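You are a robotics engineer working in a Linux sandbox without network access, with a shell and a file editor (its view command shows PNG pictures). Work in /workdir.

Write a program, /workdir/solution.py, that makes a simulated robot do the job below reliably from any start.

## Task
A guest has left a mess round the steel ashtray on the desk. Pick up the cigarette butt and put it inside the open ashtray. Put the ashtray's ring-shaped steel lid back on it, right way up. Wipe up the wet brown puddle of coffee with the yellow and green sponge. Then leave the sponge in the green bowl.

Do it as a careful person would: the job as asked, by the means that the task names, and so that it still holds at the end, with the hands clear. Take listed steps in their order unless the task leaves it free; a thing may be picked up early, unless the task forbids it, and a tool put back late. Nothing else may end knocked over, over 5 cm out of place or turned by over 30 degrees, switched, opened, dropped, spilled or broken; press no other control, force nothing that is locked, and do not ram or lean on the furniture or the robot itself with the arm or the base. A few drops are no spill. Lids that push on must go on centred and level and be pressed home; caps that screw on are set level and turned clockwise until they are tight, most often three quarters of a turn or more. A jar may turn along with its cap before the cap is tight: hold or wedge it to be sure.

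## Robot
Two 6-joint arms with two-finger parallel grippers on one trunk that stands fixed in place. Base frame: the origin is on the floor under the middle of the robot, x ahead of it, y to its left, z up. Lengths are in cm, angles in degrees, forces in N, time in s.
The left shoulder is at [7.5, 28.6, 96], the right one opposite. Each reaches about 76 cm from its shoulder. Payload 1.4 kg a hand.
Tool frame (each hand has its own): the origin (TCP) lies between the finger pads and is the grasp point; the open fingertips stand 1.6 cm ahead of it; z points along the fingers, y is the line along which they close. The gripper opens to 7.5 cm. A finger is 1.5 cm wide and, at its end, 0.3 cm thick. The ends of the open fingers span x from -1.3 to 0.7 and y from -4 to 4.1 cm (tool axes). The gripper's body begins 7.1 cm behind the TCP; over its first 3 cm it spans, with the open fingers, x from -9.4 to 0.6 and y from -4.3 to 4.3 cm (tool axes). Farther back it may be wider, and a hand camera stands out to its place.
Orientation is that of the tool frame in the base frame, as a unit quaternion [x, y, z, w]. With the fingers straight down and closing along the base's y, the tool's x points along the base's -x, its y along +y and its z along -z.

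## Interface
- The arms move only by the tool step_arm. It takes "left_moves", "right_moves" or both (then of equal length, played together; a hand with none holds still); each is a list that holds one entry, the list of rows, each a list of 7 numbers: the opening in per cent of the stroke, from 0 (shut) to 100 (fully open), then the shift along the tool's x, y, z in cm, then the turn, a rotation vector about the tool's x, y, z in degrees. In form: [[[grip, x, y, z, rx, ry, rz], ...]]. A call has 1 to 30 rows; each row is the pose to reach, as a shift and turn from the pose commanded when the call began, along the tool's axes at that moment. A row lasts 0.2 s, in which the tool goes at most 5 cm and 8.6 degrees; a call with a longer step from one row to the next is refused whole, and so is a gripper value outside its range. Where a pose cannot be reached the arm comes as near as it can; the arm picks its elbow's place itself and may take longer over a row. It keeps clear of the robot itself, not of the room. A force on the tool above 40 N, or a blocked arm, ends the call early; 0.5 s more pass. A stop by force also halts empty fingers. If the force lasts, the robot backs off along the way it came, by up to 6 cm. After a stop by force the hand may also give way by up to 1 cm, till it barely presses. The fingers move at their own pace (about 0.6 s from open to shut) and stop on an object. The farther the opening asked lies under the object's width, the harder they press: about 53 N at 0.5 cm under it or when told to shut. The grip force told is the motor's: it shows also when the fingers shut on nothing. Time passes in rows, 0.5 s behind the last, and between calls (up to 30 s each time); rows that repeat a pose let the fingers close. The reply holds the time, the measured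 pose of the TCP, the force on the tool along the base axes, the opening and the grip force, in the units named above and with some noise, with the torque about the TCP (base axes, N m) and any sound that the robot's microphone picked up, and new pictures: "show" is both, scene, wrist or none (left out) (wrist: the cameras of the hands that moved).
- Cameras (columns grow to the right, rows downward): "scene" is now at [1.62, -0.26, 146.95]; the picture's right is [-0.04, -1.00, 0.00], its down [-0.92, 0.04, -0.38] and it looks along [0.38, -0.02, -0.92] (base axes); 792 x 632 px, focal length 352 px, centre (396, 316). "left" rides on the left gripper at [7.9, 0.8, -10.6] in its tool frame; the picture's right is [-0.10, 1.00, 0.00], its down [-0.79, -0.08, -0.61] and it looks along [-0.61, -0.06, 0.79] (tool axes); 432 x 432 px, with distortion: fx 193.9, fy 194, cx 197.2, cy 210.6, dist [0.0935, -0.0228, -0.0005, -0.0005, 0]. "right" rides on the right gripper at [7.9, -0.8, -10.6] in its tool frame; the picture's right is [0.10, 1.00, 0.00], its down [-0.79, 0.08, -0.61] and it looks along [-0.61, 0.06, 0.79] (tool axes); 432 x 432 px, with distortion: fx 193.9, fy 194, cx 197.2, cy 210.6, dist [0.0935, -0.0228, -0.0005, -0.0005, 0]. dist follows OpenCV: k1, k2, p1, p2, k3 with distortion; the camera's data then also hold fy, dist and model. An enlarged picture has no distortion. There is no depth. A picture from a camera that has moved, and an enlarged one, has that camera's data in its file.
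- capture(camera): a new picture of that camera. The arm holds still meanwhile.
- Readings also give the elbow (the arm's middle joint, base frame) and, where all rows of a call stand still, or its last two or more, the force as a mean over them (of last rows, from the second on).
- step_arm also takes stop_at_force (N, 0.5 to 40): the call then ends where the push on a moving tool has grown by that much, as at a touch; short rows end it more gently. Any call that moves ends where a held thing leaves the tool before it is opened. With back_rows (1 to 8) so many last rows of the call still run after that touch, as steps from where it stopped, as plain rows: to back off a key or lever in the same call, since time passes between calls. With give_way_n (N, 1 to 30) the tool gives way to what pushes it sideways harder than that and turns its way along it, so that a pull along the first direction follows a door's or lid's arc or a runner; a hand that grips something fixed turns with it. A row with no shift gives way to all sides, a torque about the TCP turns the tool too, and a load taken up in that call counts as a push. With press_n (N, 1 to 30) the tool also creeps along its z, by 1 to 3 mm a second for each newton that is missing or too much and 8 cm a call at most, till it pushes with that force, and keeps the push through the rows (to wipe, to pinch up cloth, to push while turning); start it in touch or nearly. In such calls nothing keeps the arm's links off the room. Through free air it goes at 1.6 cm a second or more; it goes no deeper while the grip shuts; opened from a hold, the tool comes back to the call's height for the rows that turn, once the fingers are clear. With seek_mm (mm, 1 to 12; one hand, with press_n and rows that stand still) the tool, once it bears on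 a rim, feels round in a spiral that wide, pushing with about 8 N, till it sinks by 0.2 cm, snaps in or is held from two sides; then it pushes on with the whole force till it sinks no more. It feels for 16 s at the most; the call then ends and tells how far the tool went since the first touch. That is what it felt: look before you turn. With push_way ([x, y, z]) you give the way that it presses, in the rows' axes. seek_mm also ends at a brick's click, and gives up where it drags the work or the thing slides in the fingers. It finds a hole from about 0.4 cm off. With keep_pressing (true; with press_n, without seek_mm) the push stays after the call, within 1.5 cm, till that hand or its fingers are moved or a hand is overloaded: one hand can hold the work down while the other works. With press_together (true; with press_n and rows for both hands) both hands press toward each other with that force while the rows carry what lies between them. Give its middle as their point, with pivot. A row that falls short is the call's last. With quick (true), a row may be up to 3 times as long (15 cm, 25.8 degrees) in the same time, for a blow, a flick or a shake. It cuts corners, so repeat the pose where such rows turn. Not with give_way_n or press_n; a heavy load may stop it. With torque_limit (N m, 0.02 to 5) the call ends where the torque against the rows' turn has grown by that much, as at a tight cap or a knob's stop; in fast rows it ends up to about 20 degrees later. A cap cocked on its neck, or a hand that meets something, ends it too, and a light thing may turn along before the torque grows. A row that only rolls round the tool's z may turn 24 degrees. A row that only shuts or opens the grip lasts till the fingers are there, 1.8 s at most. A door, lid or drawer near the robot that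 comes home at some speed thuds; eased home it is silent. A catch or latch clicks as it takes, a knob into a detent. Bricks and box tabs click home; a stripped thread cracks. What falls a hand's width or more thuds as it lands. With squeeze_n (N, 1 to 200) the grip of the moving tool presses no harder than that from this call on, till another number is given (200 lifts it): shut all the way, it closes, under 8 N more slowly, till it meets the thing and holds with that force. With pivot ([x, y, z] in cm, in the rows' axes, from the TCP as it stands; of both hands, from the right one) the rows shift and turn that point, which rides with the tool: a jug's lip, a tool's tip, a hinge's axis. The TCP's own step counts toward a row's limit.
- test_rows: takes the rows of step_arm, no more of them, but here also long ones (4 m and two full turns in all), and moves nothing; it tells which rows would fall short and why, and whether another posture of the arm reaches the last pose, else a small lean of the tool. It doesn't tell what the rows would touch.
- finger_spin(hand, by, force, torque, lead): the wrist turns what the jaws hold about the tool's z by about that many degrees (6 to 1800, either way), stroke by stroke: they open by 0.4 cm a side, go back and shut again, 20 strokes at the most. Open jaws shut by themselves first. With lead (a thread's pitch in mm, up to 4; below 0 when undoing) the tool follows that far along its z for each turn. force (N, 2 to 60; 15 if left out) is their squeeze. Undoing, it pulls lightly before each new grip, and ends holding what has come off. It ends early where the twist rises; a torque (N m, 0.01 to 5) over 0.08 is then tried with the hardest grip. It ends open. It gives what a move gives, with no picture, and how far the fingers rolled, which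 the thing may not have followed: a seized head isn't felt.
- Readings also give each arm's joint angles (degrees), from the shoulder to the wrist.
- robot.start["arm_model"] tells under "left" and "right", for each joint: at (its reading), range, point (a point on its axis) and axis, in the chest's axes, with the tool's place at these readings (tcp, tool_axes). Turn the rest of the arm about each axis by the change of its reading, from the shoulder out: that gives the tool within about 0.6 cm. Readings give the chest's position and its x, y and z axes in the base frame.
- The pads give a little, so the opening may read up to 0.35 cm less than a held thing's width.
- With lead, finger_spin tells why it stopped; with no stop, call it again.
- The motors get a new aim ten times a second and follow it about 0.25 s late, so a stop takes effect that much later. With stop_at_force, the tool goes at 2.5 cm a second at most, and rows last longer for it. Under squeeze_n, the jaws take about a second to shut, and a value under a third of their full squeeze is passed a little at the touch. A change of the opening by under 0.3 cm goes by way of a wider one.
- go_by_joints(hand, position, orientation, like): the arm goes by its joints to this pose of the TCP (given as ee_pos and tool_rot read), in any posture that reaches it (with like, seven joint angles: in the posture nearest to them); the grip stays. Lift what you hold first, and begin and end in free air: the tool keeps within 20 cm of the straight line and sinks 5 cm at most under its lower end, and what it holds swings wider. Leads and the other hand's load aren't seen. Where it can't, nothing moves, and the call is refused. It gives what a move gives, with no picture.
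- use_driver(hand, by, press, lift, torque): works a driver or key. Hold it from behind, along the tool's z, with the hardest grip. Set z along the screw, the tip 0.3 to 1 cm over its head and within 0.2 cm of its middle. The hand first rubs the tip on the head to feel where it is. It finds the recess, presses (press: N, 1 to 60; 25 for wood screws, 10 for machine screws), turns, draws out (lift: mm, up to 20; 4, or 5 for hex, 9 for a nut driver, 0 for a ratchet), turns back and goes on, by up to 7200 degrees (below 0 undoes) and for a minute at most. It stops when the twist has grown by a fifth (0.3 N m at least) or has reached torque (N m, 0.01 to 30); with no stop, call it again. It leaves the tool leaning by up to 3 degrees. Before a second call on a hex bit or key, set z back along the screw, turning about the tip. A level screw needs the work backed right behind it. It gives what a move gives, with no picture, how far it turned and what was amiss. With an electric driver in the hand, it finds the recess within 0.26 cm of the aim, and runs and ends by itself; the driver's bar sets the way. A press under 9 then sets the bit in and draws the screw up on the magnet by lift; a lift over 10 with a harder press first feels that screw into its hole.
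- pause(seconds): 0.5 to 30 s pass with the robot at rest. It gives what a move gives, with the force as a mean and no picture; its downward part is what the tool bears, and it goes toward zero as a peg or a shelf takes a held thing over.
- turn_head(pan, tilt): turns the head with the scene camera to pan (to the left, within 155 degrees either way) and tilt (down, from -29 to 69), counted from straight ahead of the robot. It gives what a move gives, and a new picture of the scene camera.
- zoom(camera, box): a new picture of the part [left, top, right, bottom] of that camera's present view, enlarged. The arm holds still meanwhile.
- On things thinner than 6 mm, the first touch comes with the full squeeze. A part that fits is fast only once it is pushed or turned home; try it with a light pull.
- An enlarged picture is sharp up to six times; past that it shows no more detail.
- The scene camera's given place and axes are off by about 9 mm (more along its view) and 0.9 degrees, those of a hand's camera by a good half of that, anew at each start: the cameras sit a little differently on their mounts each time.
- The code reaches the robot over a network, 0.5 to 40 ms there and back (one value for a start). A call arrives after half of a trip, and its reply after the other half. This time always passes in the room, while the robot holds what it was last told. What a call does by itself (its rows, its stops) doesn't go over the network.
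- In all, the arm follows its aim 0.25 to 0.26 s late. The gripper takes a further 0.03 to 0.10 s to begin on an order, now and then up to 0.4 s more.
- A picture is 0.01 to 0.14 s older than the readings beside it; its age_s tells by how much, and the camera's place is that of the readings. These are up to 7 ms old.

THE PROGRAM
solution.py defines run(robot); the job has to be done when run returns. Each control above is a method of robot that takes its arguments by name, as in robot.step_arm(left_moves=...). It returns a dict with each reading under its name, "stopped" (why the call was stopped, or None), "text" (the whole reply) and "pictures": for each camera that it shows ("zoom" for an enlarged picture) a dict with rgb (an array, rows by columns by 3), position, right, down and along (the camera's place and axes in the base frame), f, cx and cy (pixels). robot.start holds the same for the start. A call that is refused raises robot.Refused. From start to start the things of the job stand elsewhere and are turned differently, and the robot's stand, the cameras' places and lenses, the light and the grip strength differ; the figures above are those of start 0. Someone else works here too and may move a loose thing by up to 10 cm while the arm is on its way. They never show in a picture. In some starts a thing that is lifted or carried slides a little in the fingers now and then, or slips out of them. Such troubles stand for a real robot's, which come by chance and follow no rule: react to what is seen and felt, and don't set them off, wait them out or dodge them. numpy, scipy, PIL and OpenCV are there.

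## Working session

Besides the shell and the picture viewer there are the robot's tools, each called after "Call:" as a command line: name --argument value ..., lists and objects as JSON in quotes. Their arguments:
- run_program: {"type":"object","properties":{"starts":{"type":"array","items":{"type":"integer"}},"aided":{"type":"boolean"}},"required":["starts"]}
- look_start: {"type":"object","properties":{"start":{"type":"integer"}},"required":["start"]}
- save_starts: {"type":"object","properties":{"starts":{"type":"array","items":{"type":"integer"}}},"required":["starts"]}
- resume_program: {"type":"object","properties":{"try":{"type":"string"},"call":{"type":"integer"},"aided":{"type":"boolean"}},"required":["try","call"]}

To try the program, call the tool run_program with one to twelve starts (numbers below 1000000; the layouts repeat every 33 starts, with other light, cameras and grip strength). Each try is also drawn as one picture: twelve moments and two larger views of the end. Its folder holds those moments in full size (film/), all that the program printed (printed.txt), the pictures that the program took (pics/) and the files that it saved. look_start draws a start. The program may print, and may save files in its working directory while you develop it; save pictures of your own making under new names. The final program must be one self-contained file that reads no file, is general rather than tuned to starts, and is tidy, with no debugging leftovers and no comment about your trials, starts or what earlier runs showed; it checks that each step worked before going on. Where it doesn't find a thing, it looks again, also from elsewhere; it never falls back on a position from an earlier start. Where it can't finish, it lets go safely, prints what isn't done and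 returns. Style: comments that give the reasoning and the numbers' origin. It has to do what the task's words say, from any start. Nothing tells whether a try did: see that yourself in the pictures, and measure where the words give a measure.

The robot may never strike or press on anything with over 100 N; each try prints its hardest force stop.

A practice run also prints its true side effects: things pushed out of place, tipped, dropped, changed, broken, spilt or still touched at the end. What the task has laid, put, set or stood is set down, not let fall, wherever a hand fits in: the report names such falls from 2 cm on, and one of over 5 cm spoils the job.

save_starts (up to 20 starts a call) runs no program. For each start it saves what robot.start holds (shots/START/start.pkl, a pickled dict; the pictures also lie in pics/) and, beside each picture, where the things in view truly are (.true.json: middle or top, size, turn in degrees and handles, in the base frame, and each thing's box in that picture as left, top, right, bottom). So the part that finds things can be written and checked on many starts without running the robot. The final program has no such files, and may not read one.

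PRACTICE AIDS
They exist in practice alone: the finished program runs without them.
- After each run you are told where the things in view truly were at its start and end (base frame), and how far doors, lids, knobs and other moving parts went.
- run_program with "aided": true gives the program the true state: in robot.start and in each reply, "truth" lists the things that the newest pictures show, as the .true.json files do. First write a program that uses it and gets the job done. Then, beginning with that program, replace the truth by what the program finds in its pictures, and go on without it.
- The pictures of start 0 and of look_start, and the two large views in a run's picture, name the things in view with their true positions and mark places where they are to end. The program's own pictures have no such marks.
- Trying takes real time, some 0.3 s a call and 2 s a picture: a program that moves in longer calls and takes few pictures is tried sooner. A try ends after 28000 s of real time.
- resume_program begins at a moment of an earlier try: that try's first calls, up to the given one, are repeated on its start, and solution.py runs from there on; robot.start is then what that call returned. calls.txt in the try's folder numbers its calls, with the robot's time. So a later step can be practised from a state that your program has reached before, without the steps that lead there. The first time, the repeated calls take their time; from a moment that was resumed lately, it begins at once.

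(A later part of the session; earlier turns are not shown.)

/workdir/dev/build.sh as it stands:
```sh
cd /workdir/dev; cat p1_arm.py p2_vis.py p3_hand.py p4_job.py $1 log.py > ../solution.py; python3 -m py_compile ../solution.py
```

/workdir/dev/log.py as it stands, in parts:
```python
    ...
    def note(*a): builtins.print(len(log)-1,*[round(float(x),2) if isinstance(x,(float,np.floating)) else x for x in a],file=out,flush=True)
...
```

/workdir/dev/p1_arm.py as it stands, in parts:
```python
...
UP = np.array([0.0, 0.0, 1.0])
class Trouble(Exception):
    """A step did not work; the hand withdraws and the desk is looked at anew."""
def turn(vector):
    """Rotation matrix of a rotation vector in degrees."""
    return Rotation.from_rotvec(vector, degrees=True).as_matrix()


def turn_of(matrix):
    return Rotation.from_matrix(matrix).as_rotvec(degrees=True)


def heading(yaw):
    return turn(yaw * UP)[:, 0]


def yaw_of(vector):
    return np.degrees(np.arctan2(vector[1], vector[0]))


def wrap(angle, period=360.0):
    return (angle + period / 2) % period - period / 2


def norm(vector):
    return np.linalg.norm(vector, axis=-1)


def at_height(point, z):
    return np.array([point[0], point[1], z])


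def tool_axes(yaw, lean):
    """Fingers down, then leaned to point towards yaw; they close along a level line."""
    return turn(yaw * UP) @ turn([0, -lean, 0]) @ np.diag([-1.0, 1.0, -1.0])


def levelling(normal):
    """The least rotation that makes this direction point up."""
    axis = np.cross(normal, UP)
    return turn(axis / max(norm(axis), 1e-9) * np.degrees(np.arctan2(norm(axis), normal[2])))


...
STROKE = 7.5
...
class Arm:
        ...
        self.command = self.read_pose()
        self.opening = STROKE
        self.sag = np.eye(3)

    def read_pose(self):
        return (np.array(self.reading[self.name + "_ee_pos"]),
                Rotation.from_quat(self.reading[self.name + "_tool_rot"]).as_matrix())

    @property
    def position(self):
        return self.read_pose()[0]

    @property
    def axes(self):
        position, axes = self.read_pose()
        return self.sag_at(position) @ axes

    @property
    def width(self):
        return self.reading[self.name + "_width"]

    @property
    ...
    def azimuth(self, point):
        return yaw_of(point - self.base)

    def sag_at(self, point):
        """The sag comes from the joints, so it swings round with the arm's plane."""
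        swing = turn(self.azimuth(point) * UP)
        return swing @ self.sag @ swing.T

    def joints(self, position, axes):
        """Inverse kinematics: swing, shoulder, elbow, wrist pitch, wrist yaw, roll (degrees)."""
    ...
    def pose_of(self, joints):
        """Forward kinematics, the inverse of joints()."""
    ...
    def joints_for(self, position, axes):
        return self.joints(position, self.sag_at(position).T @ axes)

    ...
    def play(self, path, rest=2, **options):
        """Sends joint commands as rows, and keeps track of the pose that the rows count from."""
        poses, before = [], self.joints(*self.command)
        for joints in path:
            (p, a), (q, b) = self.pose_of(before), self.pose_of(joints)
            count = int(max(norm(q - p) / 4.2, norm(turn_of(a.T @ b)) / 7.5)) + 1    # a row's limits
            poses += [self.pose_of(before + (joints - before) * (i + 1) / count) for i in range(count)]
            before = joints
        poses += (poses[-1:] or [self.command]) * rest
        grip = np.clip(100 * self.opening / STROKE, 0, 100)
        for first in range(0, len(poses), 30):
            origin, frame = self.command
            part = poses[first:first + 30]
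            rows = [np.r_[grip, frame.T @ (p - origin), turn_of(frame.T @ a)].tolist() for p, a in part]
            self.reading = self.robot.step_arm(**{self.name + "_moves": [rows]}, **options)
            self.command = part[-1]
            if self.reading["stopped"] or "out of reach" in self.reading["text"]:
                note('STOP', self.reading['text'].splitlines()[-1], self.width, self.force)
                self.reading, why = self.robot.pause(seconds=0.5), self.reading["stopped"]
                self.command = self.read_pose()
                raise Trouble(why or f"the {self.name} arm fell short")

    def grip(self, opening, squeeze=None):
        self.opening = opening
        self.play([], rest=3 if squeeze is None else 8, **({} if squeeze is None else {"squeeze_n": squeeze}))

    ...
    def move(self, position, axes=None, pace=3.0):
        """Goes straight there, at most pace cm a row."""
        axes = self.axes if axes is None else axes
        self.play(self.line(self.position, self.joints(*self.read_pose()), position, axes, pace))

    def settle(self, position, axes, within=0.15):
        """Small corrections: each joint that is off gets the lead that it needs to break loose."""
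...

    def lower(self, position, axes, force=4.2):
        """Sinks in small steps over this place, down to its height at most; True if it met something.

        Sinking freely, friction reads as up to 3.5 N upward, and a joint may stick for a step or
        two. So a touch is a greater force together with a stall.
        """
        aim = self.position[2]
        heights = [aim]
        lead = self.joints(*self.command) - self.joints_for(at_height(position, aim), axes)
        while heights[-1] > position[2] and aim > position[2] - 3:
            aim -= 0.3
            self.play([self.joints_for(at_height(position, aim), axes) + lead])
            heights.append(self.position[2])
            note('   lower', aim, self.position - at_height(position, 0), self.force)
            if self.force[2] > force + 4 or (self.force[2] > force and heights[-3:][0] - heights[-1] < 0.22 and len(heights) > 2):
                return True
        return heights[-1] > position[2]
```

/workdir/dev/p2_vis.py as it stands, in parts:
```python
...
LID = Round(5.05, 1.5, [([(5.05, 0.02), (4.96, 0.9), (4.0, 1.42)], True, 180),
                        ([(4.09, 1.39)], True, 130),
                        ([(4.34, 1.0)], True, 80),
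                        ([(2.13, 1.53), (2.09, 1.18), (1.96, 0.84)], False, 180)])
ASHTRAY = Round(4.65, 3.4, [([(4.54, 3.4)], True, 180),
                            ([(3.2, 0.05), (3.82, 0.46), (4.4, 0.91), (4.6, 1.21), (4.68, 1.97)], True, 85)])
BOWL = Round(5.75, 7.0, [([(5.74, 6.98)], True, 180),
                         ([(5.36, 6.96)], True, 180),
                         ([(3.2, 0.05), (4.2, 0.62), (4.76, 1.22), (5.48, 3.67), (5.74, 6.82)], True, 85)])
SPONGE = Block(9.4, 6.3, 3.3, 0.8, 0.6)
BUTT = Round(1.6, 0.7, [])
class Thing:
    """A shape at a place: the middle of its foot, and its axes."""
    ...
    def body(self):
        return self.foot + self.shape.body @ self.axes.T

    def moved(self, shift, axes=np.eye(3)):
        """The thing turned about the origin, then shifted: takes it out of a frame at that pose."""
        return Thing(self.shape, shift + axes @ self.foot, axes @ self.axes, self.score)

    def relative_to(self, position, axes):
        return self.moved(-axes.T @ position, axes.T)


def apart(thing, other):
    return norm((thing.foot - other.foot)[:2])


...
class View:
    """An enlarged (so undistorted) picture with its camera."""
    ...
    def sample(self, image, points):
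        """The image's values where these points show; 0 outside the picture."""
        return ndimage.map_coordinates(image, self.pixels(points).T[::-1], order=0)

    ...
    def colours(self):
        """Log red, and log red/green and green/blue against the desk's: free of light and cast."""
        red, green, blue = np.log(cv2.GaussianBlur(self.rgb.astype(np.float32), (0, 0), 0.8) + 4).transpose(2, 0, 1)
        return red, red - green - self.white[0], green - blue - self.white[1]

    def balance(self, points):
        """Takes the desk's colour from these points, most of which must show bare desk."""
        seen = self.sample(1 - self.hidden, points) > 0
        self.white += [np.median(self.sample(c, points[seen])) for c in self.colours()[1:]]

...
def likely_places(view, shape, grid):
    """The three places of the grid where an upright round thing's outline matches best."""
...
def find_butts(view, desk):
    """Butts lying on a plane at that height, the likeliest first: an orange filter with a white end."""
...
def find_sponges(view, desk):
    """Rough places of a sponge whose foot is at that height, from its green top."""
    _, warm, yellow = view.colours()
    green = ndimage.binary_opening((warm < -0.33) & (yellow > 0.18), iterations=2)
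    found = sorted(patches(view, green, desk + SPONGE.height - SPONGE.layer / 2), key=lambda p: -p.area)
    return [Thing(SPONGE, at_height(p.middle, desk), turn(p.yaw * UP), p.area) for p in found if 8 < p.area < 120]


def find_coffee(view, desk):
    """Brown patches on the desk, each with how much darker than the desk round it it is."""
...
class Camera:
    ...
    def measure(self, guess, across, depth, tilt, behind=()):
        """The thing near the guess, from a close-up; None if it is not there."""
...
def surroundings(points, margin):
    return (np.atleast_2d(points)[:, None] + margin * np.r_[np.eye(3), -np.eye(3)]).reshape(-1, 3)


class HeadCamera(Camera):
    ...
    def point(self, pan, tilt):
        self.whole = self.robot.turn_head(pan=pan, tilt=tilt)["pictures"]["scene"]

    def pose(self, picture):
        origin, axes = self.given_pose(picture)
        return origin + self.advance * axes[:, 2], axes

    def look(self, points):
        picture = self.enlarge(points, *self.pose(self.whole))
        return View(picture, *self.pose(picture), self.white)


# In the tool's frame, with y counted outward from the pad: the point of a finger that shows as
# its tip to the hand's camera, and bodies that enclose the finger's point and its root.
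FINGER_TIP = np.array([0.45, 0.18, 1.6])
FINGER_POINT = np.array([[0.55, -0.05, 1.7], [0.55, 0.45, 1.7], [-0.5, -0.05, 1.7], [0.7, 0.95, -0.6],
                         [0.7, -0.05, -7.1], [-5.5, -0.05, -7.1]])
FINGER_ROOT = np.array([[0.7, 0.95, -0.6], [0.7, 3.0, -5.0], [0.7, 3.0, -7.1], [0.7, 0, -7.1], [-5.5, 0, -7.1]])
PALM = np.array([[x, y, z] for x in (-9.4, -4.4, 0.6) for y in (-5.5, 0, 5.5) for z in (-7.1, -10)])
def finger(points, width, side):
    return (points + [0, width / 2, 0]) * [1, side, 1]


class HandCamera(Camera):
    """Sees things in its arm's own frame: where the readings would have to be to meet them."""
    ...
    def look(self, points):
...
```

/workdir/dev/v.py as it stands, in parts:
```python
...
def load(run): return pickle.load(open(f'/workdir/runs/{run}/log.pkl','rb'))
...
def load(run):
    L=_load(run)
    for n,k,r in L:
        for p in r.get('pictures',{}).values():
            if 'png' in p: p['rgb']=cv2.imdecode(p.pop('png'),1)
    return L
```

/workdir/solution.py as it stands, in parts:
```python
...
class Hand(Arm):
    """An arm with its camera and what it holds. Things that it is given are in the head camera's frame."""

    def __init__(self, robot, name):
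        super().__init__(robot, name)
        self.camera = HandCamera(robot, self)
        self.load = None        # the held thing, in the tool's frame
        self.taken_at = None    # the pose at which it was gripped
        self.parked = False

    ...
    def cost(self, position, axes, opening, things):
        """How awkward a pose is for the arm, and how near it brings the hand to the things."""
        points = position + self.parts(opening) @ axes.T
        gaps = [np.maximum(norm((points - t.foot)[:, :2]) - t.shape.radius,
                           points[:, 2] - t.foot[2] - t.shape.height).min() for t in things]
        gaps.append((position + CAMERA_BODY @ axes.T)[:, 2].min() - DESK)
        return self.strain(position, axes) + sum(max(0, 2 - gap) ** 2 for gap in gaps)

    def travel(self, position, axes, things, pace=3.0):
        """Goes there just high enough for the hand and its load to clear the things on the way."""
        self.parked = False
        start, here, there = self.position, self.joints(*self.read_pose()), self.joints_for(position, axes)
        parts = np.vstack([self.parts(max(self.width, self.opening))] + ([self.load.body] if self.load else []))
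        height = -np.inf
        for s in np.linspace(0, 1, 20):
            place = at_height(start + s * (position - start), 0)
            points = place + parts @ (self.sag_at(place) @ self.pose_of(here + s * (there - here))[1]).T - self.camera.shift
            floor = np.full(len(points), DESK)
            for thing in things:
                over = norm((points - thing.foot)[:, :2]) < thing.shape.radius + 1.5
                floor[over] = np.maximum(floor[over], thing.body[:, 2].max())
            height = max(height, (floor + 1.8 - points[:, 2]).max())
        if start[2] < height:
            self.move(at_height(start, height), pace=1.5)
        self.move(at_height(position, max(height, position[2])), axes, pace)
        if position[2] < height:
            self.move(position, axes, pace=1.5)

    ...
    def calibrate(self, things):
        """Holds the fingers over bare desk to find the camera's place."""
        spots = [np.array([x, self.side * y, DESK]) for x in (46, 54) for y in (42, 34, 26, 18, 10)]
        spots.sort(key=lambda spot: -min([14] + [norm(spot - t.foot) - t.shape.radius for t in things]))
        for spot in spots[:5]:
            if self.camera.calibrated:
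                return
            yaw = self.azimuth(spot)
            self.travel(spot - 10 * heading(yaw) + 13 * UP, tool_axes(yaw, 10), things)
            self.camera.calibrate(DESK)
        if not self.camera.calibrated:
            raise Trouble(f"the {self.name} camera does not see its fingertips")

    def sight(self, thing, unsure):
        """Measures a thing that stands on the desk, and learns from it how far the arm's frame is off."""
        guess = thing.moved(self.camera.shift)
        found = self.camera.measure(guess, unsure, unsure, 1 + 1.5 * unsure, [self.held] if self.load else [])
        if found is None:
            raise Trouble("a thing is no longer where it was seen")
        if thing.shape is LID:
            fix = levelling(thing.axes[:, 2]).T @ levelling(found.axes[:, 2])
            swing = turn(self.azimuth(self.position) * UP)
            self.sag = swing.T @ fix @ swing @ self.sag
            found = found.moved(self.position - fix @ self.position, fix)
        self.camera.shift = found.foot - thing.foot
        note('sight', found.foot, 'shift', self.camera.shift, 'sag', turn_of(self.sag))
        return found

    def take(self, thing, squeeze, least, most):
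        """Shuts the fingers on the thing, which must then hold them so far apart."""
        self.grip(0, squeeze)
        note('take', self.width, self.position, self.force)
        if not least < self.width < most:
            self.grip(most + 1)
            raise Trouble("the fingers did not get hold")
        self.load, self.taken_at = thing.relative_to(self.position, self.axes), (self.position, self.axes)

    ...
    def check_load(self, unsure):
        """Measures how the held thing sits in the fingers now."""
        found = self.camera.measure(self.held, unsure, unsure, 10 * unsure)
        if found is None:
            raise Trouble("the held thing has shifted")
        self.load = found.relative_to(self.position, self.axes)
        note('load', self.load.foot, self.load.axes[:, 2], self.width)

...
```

View /workdir/dev/a.png

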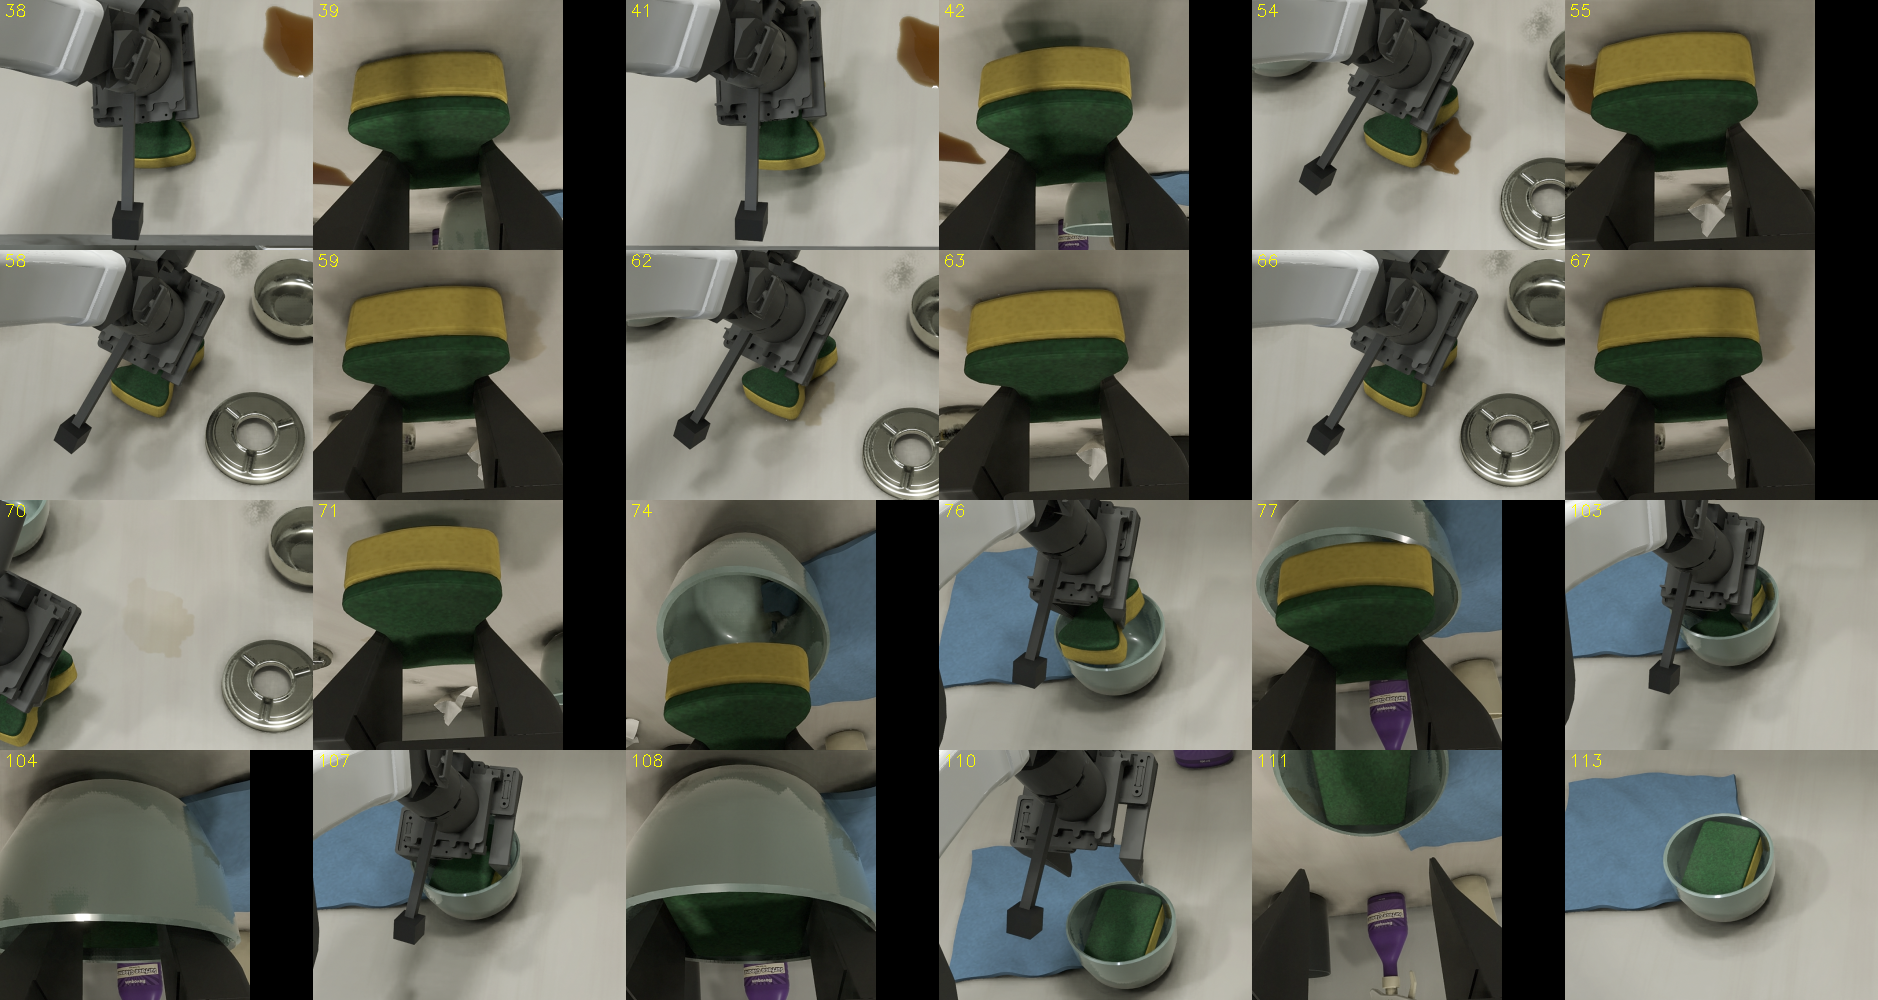

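```bash
cd /workdir/dev; python3 - <<'E'
s=open('p1_arm.py').read()
a=s.index("        for first in range(0, len(poses), 30):"); b=s.index("    def grip(self")
s=s[:a]+'''        while poses:
            origin, frame = self.command
            part, poses = poses[:30], poses[30:]
            rows = [np.r_[grip, frame.T @ (p - origin), turn_of(frame.T @ a)].tolist() for p, a in part]
            self.reading = self.robot.step_arm(**{self.name + "_moves": [rows]}, **options)
            self.command, why = part[-1], self.reading["stopped"] or ""
            if why or "out of reach" in self.reading["text"]:
                note('STOP', self.reading['text'].splitlines()[-1][:90], self.width, self.reading[self.name + "_finger_force"], self.force)
                self.command = self.read_pose()
                if "left the tool" not in why or not self.has_hold:
                    raise Trouble(why or f"the {self.name} arm fell short")
                # A soft thing that gives way is taken for lost; the rest of the path is still good.
                poses = part[np.argmin([norm(p - self.position) for p, _ in part]) + 1:] + poses

'''+s[b:]
s=s.replace('''    @property
    def force(self):''','''    @property
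    def has_hold(self):
        return self.width > 0.3 and self.reading[self.name + "_finger_force"] > 1.5

    @property
    def force(self):''')
s=s.replace("def lower(self, position, axes, force=4.2):","def lower(self, position, axes, force=4.2, step=0.3):").replace("aim -= 0.3","aim -= step").replace("heights[-1] < 0.22 and","heights[-1] < 0.75 * step and")
open('p1_arm.py','w').write(s)
E
cat > p3_hand.py <<'E'


# ---------------------------------------------------------------- a hand at work

DESK = 75.0    # a standard desk's height; each hand corrects it for itself by sight and touch
CAMERA_BODY = np.array([[8.7 + x, y, -11.6 + z] for x in (-4, -1.4, 1.4) for y in (-2.2, 2.2) for z in (-1.4, 1.4)])
TIPS = FINGER_TIP * [1, 0, 1]    # midway between the fingers' lowest corners


def gaps(points, things):
    """How near the points come to each of the things, taken as upright cylinders."""
    return np.array([np.maximum(norm((points - t.foot)[:, :2]) - t.shape.radius, points[:, 2] - t.top).min()
                     for t in things] + [np.inf])


class Hand(Arm):
    """An arm with its camera and what it holds. Things that it is given are in the head camera's frame."""

    def __init__(self, robot, name):
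        super().__init__(robot, name)
        self.camera = HandCamera(robot, self)
        self.load = None    # the held thing, in the tool's frame
        self.parked = False

    @property
    def held(self):
        return self.load.moved(self.position, self.axes)

    @property
    def tips(self):
        return self.position + self.axes @ TIPS

    def parts(self, opening):
        """Points on the outside of the hand and its load, in the tool's frame."""
        steps = np.linspace(0, 1, 6)[:, None, None]
        plate = (FINGER_TIP + steps * (np.r_[FINGER_POINT, FINGER_ROOT] - FINGER_TIP)).reshape(-1, 3)
        return np.vstack([finger(plate, opening, -1), finger(plate, opening, 1), PALM, CAMERA_BODY]
                         + ([self.load.body] if self.load else []))

    def cost(self, position, axes, opening, things):
        """How awkward a pose is for the arm, and how near it brings the hand to the things."""
        strain = self.strain(position, axes)
        if strain == np.inf:
            return strain
        room = np.r_[gaps(position + self.parts(opening) @ axes.T, things), (position + CAMERA_BODY @ axes.T)[:, 2].min() - DESK]
        return strain + (np.maximum(0, 2 - room) ** 2).sum()

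    def travel(self, position, axes, things, pace=2.5):
        """Goes there just high enough for the hand and its load to clear the things on the way."""
        self.parked = False
        start, here, there = self.position, self.joints(*self.read_pose()), self.joints_for(position, axes)
        parts, height = self.parts(max(self.width, self.opening)), -np.inf
        for s in np.linspace(0, 1, 20):
            place = at_height(start + s * (position - start), 0)
            points = place + parts @ (self.sag_at(place) @ self.pose_of(here + s * (there - here))[1]).T - self.camera.shift
            floor = np.full(len(points), DESK)
            for thing in things:
                over = norm((points - thing.foot)[:, :2]) < thing.shape.radius + 1.5
                floor[over] = np.maximum(floor[over], thing.top)
            height = max(height, (floor + 1.8 - points[:, 2]).max())
        if start[2] < height:
            self.move(at_height(start, height), pace=1.5)
        self.move(at_height(position, max(height, position[2])), axes, pace)
        if position[2] < height:
            self.move(position, axes, pace=1.5)

    def free_spots(self, things):
        """Places on this hand's side of the desk, the barest first and of these the outermost."""
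        spots = [np.array([x, self.side * y, DESK]) for y in (38, 31, 24, 17, 10) for x in (47, 54)]
        return sorted(spots, key=lambda spot: -min(12, gaps(spot[None], things).min()))

    def park(self, things):
        """Gets out of the head camera's sight: beside the trunk, or with a load, low over the desk's side."""
        if self.load:
            spot = self.free_spots(things)[0]
            self.travel(*self.carrying(spot + self.camera.shift + 3 * UP, self.azimuth(spot)), things)
        elif not self.parked:
            yaw = 35 if self.side > 0 else -20
            if self.position[2] < DESK + 12:
                self.move(at_height(self.position, DESK + 13), pace=1.5)
            self.move(at_height(self.base + 18 * heading(yaw), DESK + 23), tool_axes(yaw, 0), pace=4)
            self.parked = True

    def put_down(self, things):
        self.park(things)
        self.lower(self.position - 5 * UP, self.axes)
        self.release(2.5)

    def calibrate(self, things):
        """Holds the fingers over bare desk to find the camera's place."""
        for spot in self.free_spots(things)[:5]:
            if self.camera.calibrated:
                return
            yaw = self.azimuth(spot)
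            self.travel(spot - 10 * heading(yaw) + 13 * UP, tool_axes(yaw, 10), things)
            self.camera.calibrate(DESK)
        if not self.camera.calibrated:
            raise Trouble(f"the {self.name} camera does not see its fingertips")

    def sight(self, thing, unsure, level=False):
        """Measures a thing that stands on the desk, and learns from it how far the arm's frame is off."""
        guess = thing.moved(self.camera.shift)
        found = self.camera.measure(guess, unsure, unsure, 2.5 * unsure, [self.held] if self.load else [])
        if found is None:
            raise Trouble("a thing is no longer where it was seen")
        if level:
            fix = levelling(thing.axes[:, 2]).T @ levelling(found.axes[:, 2])
            swing = turn(self.azimuth(self.position) * UP)
            self.sag = swing.T @ fix @ swing @ self.sag
            found = found.moved(self.position - fix @ self.position, fix)
        self.camera.shift = found.foot - thing.foot
        note('sight', found.foot, 'shift', self.camera.shift, 'sag', turn_of(self.sag))
        return found

    def take(self, thing, opening, squeeze, least, most):
        """Shuts the fingers on the thing, which must then hold them so far apart."""
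        before = self.opening
        self.grip(opening, squeeze)
        note('take', self.width, self.position, self.force)
        if not (self.has_hold and least < self.width < most):
            self.grip(before)
            raise Trouble("the fingers did not get hold")
        self.load = thing.relative_to(self.position, self.axes)

    def release(self, room):
        self.load = None
        self.grip(self.width + room)
        self.play([], rest=3)

    def check_load(self):
        """Measures how the held thing sits in the fingers now."""
        found = self.camera.measure(self.held, 0.4, 0.4, 3)
        if found is None or found.score < 0.5:
            found = self.camera.measure(self.held, 1, 1, 10)
        if found is None:
            raise Trouble("the held thing has shifted")
        self.load = found.relative_to(self.position, self.axes)
        note('load', self.load.foot, self.load.axes[:, 2], self.width)

    def carrying(self, foot, yaw, pitch=0):
        """The pose that holds the load with its foot here, level or pitched up, the hand heading this way."""
        axes = levelling(self.held.axes[:, 2]) @ self.axes
        axes = turn(yaw * UP) @ turn([0, -pitch, 0]) @ turn((90 - yaw_of(axes[:, 1])) * UP) @ axes
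        return foot - axes @ self.load.foot, axes
E
python3 - <<'E'
s=open('/workdir/dev/p2_vis.py').read()
s=s.replace('''    def moved(self, shift''','''    @property
    def top(self):
        return self.body[:, 2].max()

    def moved(self, shift''')
open('/workdir/dev/p2_vis.py','w').write(s)
E
cat > p4_job.py <<'E'


# ---------------------------------------------------------------- the job

# The part of the desk that the arms reach, in steps of about a pixel of the head's picture.
GRID = np.mgrid[27:80:0.35, -50:48:0.35, DESK:DESK + 1].transpose(1, 2, 3, 0)[:, :, 0]
SEAT = 2.55    # the seated lid's foot over the ashtray's: its skirt reaches 0.85 cm below the rim


def cheapest(options):
    """Of tuples that begin with a cost, the one that costs least."""
    return min(options, key=lambda option: option[0])


def feasible(options):
    cost, *choice = cheapest(options)
    note('cost', cost)
    if cost == np.inf:
        raise Trouble("out of both arms' reach")
    return choice


class Job:
    def __init__(self, robot):
        self.robot, self.head = robot, HeadCamera(robot)
        self.hands = [Hand(robot, name) for name in ("left", "right")]
        self.things = {}     # by shape, in the head camera's frame
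        self.spill = None    # points of the puddle as it was before any wiping
        self.wiped = False

    def others(self, *shapes):
        held = [hand.load.shape for hand in self.hands if hand.load]
        return [thing for shape, thing in self.things.items() if shape not in shapes and shape not in held]

    def holder(self, shape):
        return next((hand for hand in self.hands if hand.load and hand.load.shape is shape), None)

    # ------------------------------------------------------------ looking

    def survey(self):
        for hand in self.hands:
            hand.park(self.others())
        self.head.point(0, 55)
        before, self.things = self.things, {}
        wide = self.head.look(GRID.reshape(-1, 3))
        wide.balance(GRID[40:110:4, 40:-40:4].reshape(-1, 3))
        for shape in (BOWL, LID, ASHTRAY, SPONGE, BUTT):
            if self.holder(shape):
                continue
            guesses = (find_butts(wide, DESK) if shape is BUTT else find_sponges(wide, DESK) if shape is SPONGE
                       else likely_places(wide, shape, GRID))
            for guess in guesses[:3]:
                if shape in (LID, ASHTRAY) and any(apart(guess, t) < 6 for t in self.things.values()):
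                    continue
                found = self.head.measure(guess, 0.5, 2, 3)
                if found:
                    self.things[shape] = found
                    break
            if shape is ASHTRAY and not self.head.advance:
                along = self.head.pose(self.head.whole)[1][:, 2]
                self.head.advance = (DESK - np.median([t.foot[2] for t in self.others()])) / along[2]
                note('advance', self.head.advance)
                return self.survey()
        if ASHTRAY not in self.things and ASHTRAY in before:
            self.things[ASHTRAY] = before[ASHTRAY]
        for shape, thing in self.things.items():
            if shape is not LID or apart(thing, self.things[ASHTRAY]) > 9:
                self.things[shape] = self.head.slid_to(thing, DESK)
        if self.spill is None:
            self.spill = self.find_spill(wide)

    def find_spill(self, wide):
        puddles = [p for p in find_coffee(wide, DESK) if p.darkness > 0.4 and p.warmth > 0.3 and 4 < p.area < 300]
        if not puddles:
            return None
        puddle = max(puddles, key=lambda p: p.area)
        view = self.head.look(surroundings(puddle.border, 5))
        wet = [p for p in find_coffee(view, DESK) if p.darkness > 0.2 and norm(p.middle - puddle.border).min() < 5]
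        near = GRID[norm(GRID - puddle.middle) < puddle.length + 5]
        return near[view.sample(np.any([p.mask for p in wet], axis=0).astype(np.uint8), near) > 0]

    # ------------------------------------------------------------ the butt

    def butt_is_in(self):
        return BUTT in self.things and apart(self.things[BUTT], self.things[ASHTRAY]) < ASHTRAY.radius

    def reach_in(self, hand):
        """Ways to hold the fingertips just over the ashtray's floor."""
        tips = self.things[ASHTRAY].foot + UP
        for aside in (-30, -15, 0, 15, 30):
            for lean in range(0, 50, 5):
                axes = tool_axes(hand.azimuth(tips) + aside, lean)
                yield hand.cost(tips - axes @ TIPS, axes, 1, self.others(BUTT, ASHTRAY)) + (aside / 60) ** 2 + (lean / 60) ** 2, axes

    def butt_grasps(self, opening):
        butt = self.things[BUTT]
        for hand in self.hands:
            later = cheapest(self.reach_in(hand))[0]
            for askew in (-24, -12, 0, 12, 24):
                for yaw in (butt.yaw + askew, butt.yaw + askew + 180):
                    for lean in range(0, 45, 5):
                        axes = tool_axes(yaw, lean)
                        dislike = (askew / 25) ** 2 + (lean / 30) ** 2 + (wrap(yaw - hand.azimuth(butt.foot)) / 200) ** 2
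                        yield hand.cost(butt.foot - axes @ TIPS, axes, opening, self.others(BUTT)) + later + dislike, hand, axes

    def pick_butt(self):
        butt, opening = self.things[BUTT], 3.2
        hand, axes = feasible(self.butt_grasps(opening))
        note('plan butt', hand.name, hand.joints_for(butt.foot - axes @ TIPS, axes))
        hand.calibrate(self.others())
        hand.opening = opening
        hand.travel(butt.foot + hand.camera.shift + 6 * UP - axes @ TIPS, axes, self.others())
        seen = hand.sight(butt, 1.2)
        hand.move(seen.foot + 2.2 * UP - axes @ TIPS, axes, pace=1)
        seen = hand.sight(butt, 0.7)
        for _ in range(4):
            position = seen.foot - axes @ TIPS
            hand.settle(at_height(position, hand.position[2]), axes, 0.3)
            if not hand.lower(position - 2.5 * UP, axes):
                raise Trouble("the fingers did not meet the desk")
            hand.camera.shift[2] = hand.tips[2] - butt.foot[2]
            seen = hand.sight(butt, 0.7)
            off = seen.foot - hand.tips
            note('butt off', off, off @ axes[:, 1], wrap(seen.yaw - yaw_of(axes[:, 1]) - 90, 180))
            if abs(wrap(seen.yaw - yaw_of(axes[:, 1]), 180)) < 50:
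                raise Trouble("the butt has been turned")
            if norm(off) < 0.7:
                hand.take(seen, 0, 14, 0.3, 1.6)
                return hand
            hand.move(hand.position + 1.2 * UP, axes, pace=0.6)
            hand.move(seen.foot + 1.2 * UP - axes @ TIPS, axes, pace=0.6)
        raise Trouble("the fingers did not get round the butt")

    def bin_butt(self):
        hand, ashtray = self.holder(BUTT) or self.pick_butt(), self.things[ASHTRAY]
        axes, = feasible(self.reach_in(hand))
        hand.travel(ashtray.foot + hand.camera.shift + 6 * UP - axes @ TIPS, axes, self.others())
        seen = hand.sight(ashtray, 1.2, level=True)
        hand.move(seen.foot + 4.5 * UP - axes @ TIPS, axes, pace=1)
        seen = hand.sight(ashtray, 0.4)
        position = seen.foot - axes @ hand.load.foot
        position[2] = seen.foot[2] + 0.5 - (hand.load.body @ axes.T)[:, 2].min()
        hand.move(position + UP, axes, pace=0.8)
        hand.lower(position, axes)
        hand.release(1.5)
        hand.move(position + 6 * UP, axes, pace=1.5)

    # ------------------------------------------------------------ the lid

    def lid_is_on(self):
        if LID not in self.things:
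            return False
        lid, ashtray = self.head.slid_to(self.things[LID], DESK + SEAT), self.things[ASHTRAY]
        note('lid on?', lid.foot - ashtray.foot, self.things[LID].tilt, self.things[LID].foot[2] - DESK)
        return apart(lid, ashtray) < 1 and self.things[LID].tilt < 3.5

    def lid_grasps(self, opening):
        """Ways to pinch the ring, one finger in its hole, at a lean that also serves over the ashtray."""
        lid, ashtray = self.things[LID], self.things[ASHTRAY]

        def headings(foot, tilt, things):
            for aside in range(-90, 91, 15):
                axes = tilt @ tool_axes(hand.azimuth(foot) - 4 * side + aside, lean)
                yield hand.cost(foot - axes @ grasp, axes, opening, things) + (aside / 60) ** 2, axes

        for hand in self.hands:
            for side in (-1, 1):
                grasp = TIPS + [0, 3.5 * side, 0]
                for lean in range(20, 45, 3):
                    now, axes = cheapest(headings(lid.foot, levelling(lid.axes[:, 2]).T, self.others(LID, BUTT)))
                    later, _ = cheapest(headings(ashtray.foot + SEAT * UP, np.eye(3), self.others(LID, ASHTRAY, BUTT)))
                    yield now + later + (lean / 60) ** 2 + (side == hand.side), hand, grasp, axes

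    def pick_lid(self):
        lid, opening = self.things[LID], 5.8
        hand, grasp, axes = feasible(self.lid_grasps(opening))
        note('plan lid', hand.name, grasp, hand.joints_for(lid.foot - axes @ grasp, axes))
        hand.calibrate(self.others())
        hand.opening = opening
        hand.travel(lid.foot + hand.camera.shift + 6 * UP - axes @ grasp, axes, self.others())
        seen = hand.sight(lid, 1.2, level=True)
        hand.move(seen.foot + 2.5 * UP - axes @ grasp, axes, pace=1)
        seen = hand.sight(lid, 0.4, level=True)
        position = seen.foot - axes @ grasp
        hand.settle(position + 2.3 * UP, axes, 0.3)
        hand.move(position + 0.7 * UP, axes, pace=0.6)
        hand.lower(position + 0.3 * UP, axes, step=0.2)
        seen = hand.sight(lid, 0.4)
        off = seen.foot - hand.position - hand.axes @ grasp
        note('lid off', off)
        if norm(off[:2]) > 0.9 or off[2] < -0.55:
            raise Trouble("the fingers did not get round the lid's ring")
        hand.take(seen, 0, 28, 2.5, 3.9)
        hand.move(hand.position + 2 * UP, pace=0.8)
        hand.check_load()
        return hand

    def ways_over(self, hand, foot, things, pitches=(0,)):
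        """Ways to hold the hand's load with its foot here."""
        for aside in range(-60, 61, 10):
            for pitch in pitches:
                yaw = hand.azimuth(foot) + aside
                cost = hand.cost(*hand.carrying(foot, yaw, pitch), hand.width, things)
                yield cost + (aside / 60) ** 2 + (pitch / 12) ** 2, yaw, pitch

    def lid_offset(self, hand, ashtray):
        """How far the held lid is off the ashtray's axis, as the head sees it from above."""
        guess = hand.held.moved(-hand.camera.shift)
        found = self.head.measure(guess, 0.4, 0.3, 1)
        if found is None:
            raise Trouble("the head does not see the held lid")
        found = self.head.slid_to(found, guess.foot[2])
        hand.camera.shift = hand.held.foot - found.foot
        note('offset', found.foot - ashtray.foot, 'was', guess.foot - ashtray.foot)
        return apart(found, ashtray)

    def close_ashtray(self):
        hand, ashtray = self.holder(LID) or self.pick_lid(), self.things[ASHTRAY]
        yaw, _ = feasible(self.ways_over(hand, ashtray.foot + SEAT * UP, self.others(ASHTRAY, BUTT)))

        def over_rim(gap):
            return hand.carrying(ashtray.foot + hand.camera.shift + (ASHTRAY.height + gap) * UP, yaw)

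        hand.travel(*over_rim(3.5), self.others(), pace=2)
        hand.check_load()
        hand.sight(ashtray, 0.8)
        hand.move(*over_rim(2.8), pace=0.6)
        self.lid_offset(hand, ashtray)
        hand.sight(ashtray, 0.2)
        self.head.measure(ashtray, 0.3, 0.05, 0.3, [hand.held.moved(-hand.camera.shift)])
        self.lid_offset(hand, ashtray)
        hand.move(*over_rim(0.5), pace=0.5)
        hand.check_load()
        for _ in range(4):
            if self.lid_offset(hand, ashtray) < 0.15:
                break
            hand.settle(*over_rim(0.5), within=0.1)
        position, axes = over_rim(SEAT - ASHTRAY.height)
        hand.move(position, axes, pace=0.25)
        note('down', hand.position - position, hand.force)
        self.lid_offset(hand, ashtray)
        hand.move(position - 0.6 * UP, axes, pace=0.25)
        note('down', hand.position - position, hand.force)
        hand.check_load()
        lid = hand.held
        hand.release(2.0)
        hand.move(hand.position + 4 * UP, axes, pace=1)
        hand.camera.measure(lid, 0.3, 0.3, 3)

    # ------------------------------------------------------------ the sponge

    def sponge_is_in(self):
        if SPONGE not in self.things:
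            return False
        sponge = self.head.slid_to(self.things[SPONGE], DESK + 3)
        note('sponge in?', sponge.foot - self.things[BOWL].foot)
        return apart(sponge, self.things[BOWL]) < 2.5

    def sponge_grasps(self):
        sponge, bowl = self.things[SPONGE], self.things[BOWL]
        for hand in self.hands:
            for lean in range(10, 45, 3):
                def strain(foot, pitch):
                    axes = tool_axes(hand.azimuth(foot), lean + pitch)
                    return hand.strain(foot + UP - axes @ TIPS, axes) + (pitch / 12) ** 2

                later = min(strain(bowl.foot + 3 * UP, pitch) for pitch in range(0, 30, 4))
                if not self.wiped and self.spill is not None:
                    later += strain(max(self.spill, key=lambda point: norm(point - hand.base)), 0)
                for yaw in (sponge.yaw, sponge.yaw + 180):
                    axes = tool_axes(yaw, lean)
                    now = hand.cost(sponge.foot + UP - axes @ TIPS, axes, STROKE, self.others(SPONGE))
                    yield now + later + (lean / 60) ** 2, hand, yaw, lean

    def pick_sponge(self):
        sponge = self.things[SPONGE]
        hand, yaw, lean = feasible(self.sponge_grasps())
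        axes = tool_axes(yaw, lean)
        note('plan sponge', hand.name, lean, hand.joints_for(sponge.foot - axes @ TIPS, axes))
        hand.calibrate(self.others())
        hand.opening = STROKE
        hand.travel(sponge.foot + hand.camera.shift + 8 * UP - axes @ TIPS, axes, self.others())
        for height, unsure in ((5, 1.2), (4.2, 0.4)):
            seen = hand.sight(sponge, unsure, level=True)
            sponge = Thing(SPONGE, sponge.foot, seen.axes)
            axes = tool_axes(yaw + wrap(seen.yaw - yaw, 180), lean)
            position = seen.foot - axes @ TIPS
            hand.move(position + height * UP, axes, pace=1)
        hand.settle(position + 4.2 * UP, axes, 0.25)
        hand.move(position + 2.6 * UP, axes, pace=0.6)
        hand.lower(position + 1.3 * UP, axes)
        seen = hand.sight(sponge, 0.4)
        off = seen.foot - hand.tips
        note('sponge off', off)
        if norm(off[:2]) > 1.2 or off[2] < -1.8:
            raise Trouble("the fingers did not get round the sponge")
        hand.take(seen, 3.6, 20, 3.0, 5.5)
        hand.move(hand.position + 2.5 * UP, pace=0.8)
        return hand

    def wipings(self, hand, wet):
        """Paths of the sponge's foot over the wet points: lanes of strokes across its length."""
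        for aside in range(-60, 61, 15):
            yaw = hand.azimuth(wet.mean(axis=0)) + aside
            frame = turn(yaw * UP)
            low, high = (wet @ frame).min(axis=0), (wet @ frame).max(axis=0)
            inset = min(2.5, (high[0] - low[0]) / 2 - 0.7)
            path, strain = [], 0
            for along in np.linspace(low[0] + inset, high[0] - inset, int((high[0] - low[0] - 2 * inset) / 4) + 2):
                lane = []
                for across in np.arange(low[1] - 2, high[1] + 2.5, 0.7):
                    foot = frame @ [along, across, DESK]
                    position, axes = hand.carrying(foot, yaw)
                    if hand.strain(position, axes) < 3 and gaps(position + hand.parts(hand.width) @ axes.T, self.others()).min() > 0.6:
                        lane.append(foot)
                        strain = max(strain, hand.strain(position, axes))
                path += (lane + lane[::-1]) * 2
            if path:
                covered = (abs((wet[:, None] - path) @ frame) < [3.5, 1.2, 1]).all(axis=2).any(axis=1)
                yield 30 * (1 - covered.mean()) + strain + (aside / 60) ** 2, yaw, path

    def wipe(self, hand, wet):
        yaw, path = feasible(self.wipings(hand, wet))
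        position, axes = hand.carrying(path[0] + hand.camera.shift, yaw)
        hand.travel(position + 1.5 * UP, axes, self.others())
        if not hand.lower(position - 2.5 * UP, axes, step=0.4):
            raise Trouble("the sponge did not meet the desk")
        depth = hand.command[0][2] - 0.6
        note('wipe', len(path), hand.position - position, depth - position[2])
        hand.play([hand.joints_for(at_height(position + foot - path[0], depth), axes) for foot in path[::2]])
        note('wiped', hand.position - position, hand.force)
        hand.camera.look(surroundings(hand.tips, 7))
        hand.move(at_height(hand.position, position[2] + 3), axes, pace=1)

    def film_left(self):
        """The points round the puddle's place that are still browner than the desk beyond it."""
        view = self.head.look(surroundings(self.spill, 6))
        _, warm, yellow = view.colours()
        near = GRID[norm(GRID - self.spill.mean(axis=0)) < 14]
        distance = norm(near[:, None] - self.spill).min(axis=1)
        tint = view.sample(cv2.GaussianBlur(warm + yellow, (0, 0), 6), near)
        tint -= np.median(tint[(distance > 1) & (distance < 3)])
        note('film', np.percentile(tint[distance == 0], [5, 50, 95, 100]) * 100, np.percentile(tint[(distance > 1) & (distance < 3)], [0, 5, 95, 100]) * 100)
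        return self.spill

    def stow_sponge(self, hand):
        bowl = self.things[BOWL]
        yaw, pitch = feasible(self.ways_over(hand, bowl.foot + 3 * UP, self.others(BOWL), range(0, 30, 4)))

        def over_foot(height):
            return hand.carrying(bowl.foot + hand.camera.shift + 6 * bowl.axes[:, 2] + (height - 6) * UP, yaw, pitch)

        hand.travel(*over_foot(11), self.others())
        hand.sight(bowl, 1.2)
        hand.move(*over_foot(10), pace=1)
        hand.sight(bowl, 0.3)
        hand.move(*over_foot(8), pace=0.6)
        hand.settle(*over_foot(8), within=0.2)
        hand.move(*over_foot(6.5), pace=0.4)
        hand.lower(*over_foot(3), force=5, step=0.5)
        note('stowed', hand.held.foot - hand.camera.shift - bowl.foot)
        hand.release(6.3 - hand.width)
        hand.move(hand.position + 7 * UP, pace=0.8)

    def use_sponge(self):
        hand = self.holder(SPONGE) or self.pick_sponge()
        wet = self.spill
        for _ in range(3):
            if self.wiped:
                break
            self.wipe(hand, wet)
            hand.park(self.others())
            wet = self.film_left()
        self.wiped = True
        self.stow_sponge(hand)

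    def achieve(self, is_done, act):
        for attempt in range(6):
            try:
                self.survey()
                if is_done():
                    return True
                if attempt < 3:
                    act()
                else:
                    return False
            except (Trouble, self.robot.Refused) as trouble:
                note('TROUBLE', trouble)
                for hand in self.hands:
                    if not hand.has_hold:
                        hand.load = None


def run(robot):
    job = Job(robot)
    print(job.achieve(job.butt_is_in, job.bin_butt), job.achieve(job.lid_is_on, job.close_ashtray),
          job.achieve(job.sponge_is_in, job.use_sponge))
E
python3 - <<'E'
s=open('/workdir/dev/p2_vis.py').read()
s=s.replace('''        return View(picture, *self.pose(picture), self.white)
''','''        return View(picture, *self.pose(picture), self.white)

    def slid_to(self, thing, z):
        """The thing set upright with its foot at that height, its top staying where it shows."""
        origin, top = self.pose(self.whole)[0], thing.foot + thing.shape.height * thing.axes[:, 2]
        top = origin + (top - origin) * (z + thing.shape.height - origin[2]) / (top[2] - origin[2])
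        return Thing(thing.shape, at_height(top, z), levelling(thing.axes[:, 2]) @ thing.axes, thing.score)
''')
open('/workdir/dev/p2_vis.py','w').write(s)
E
sh build.sh
```

```text
(no output)
```

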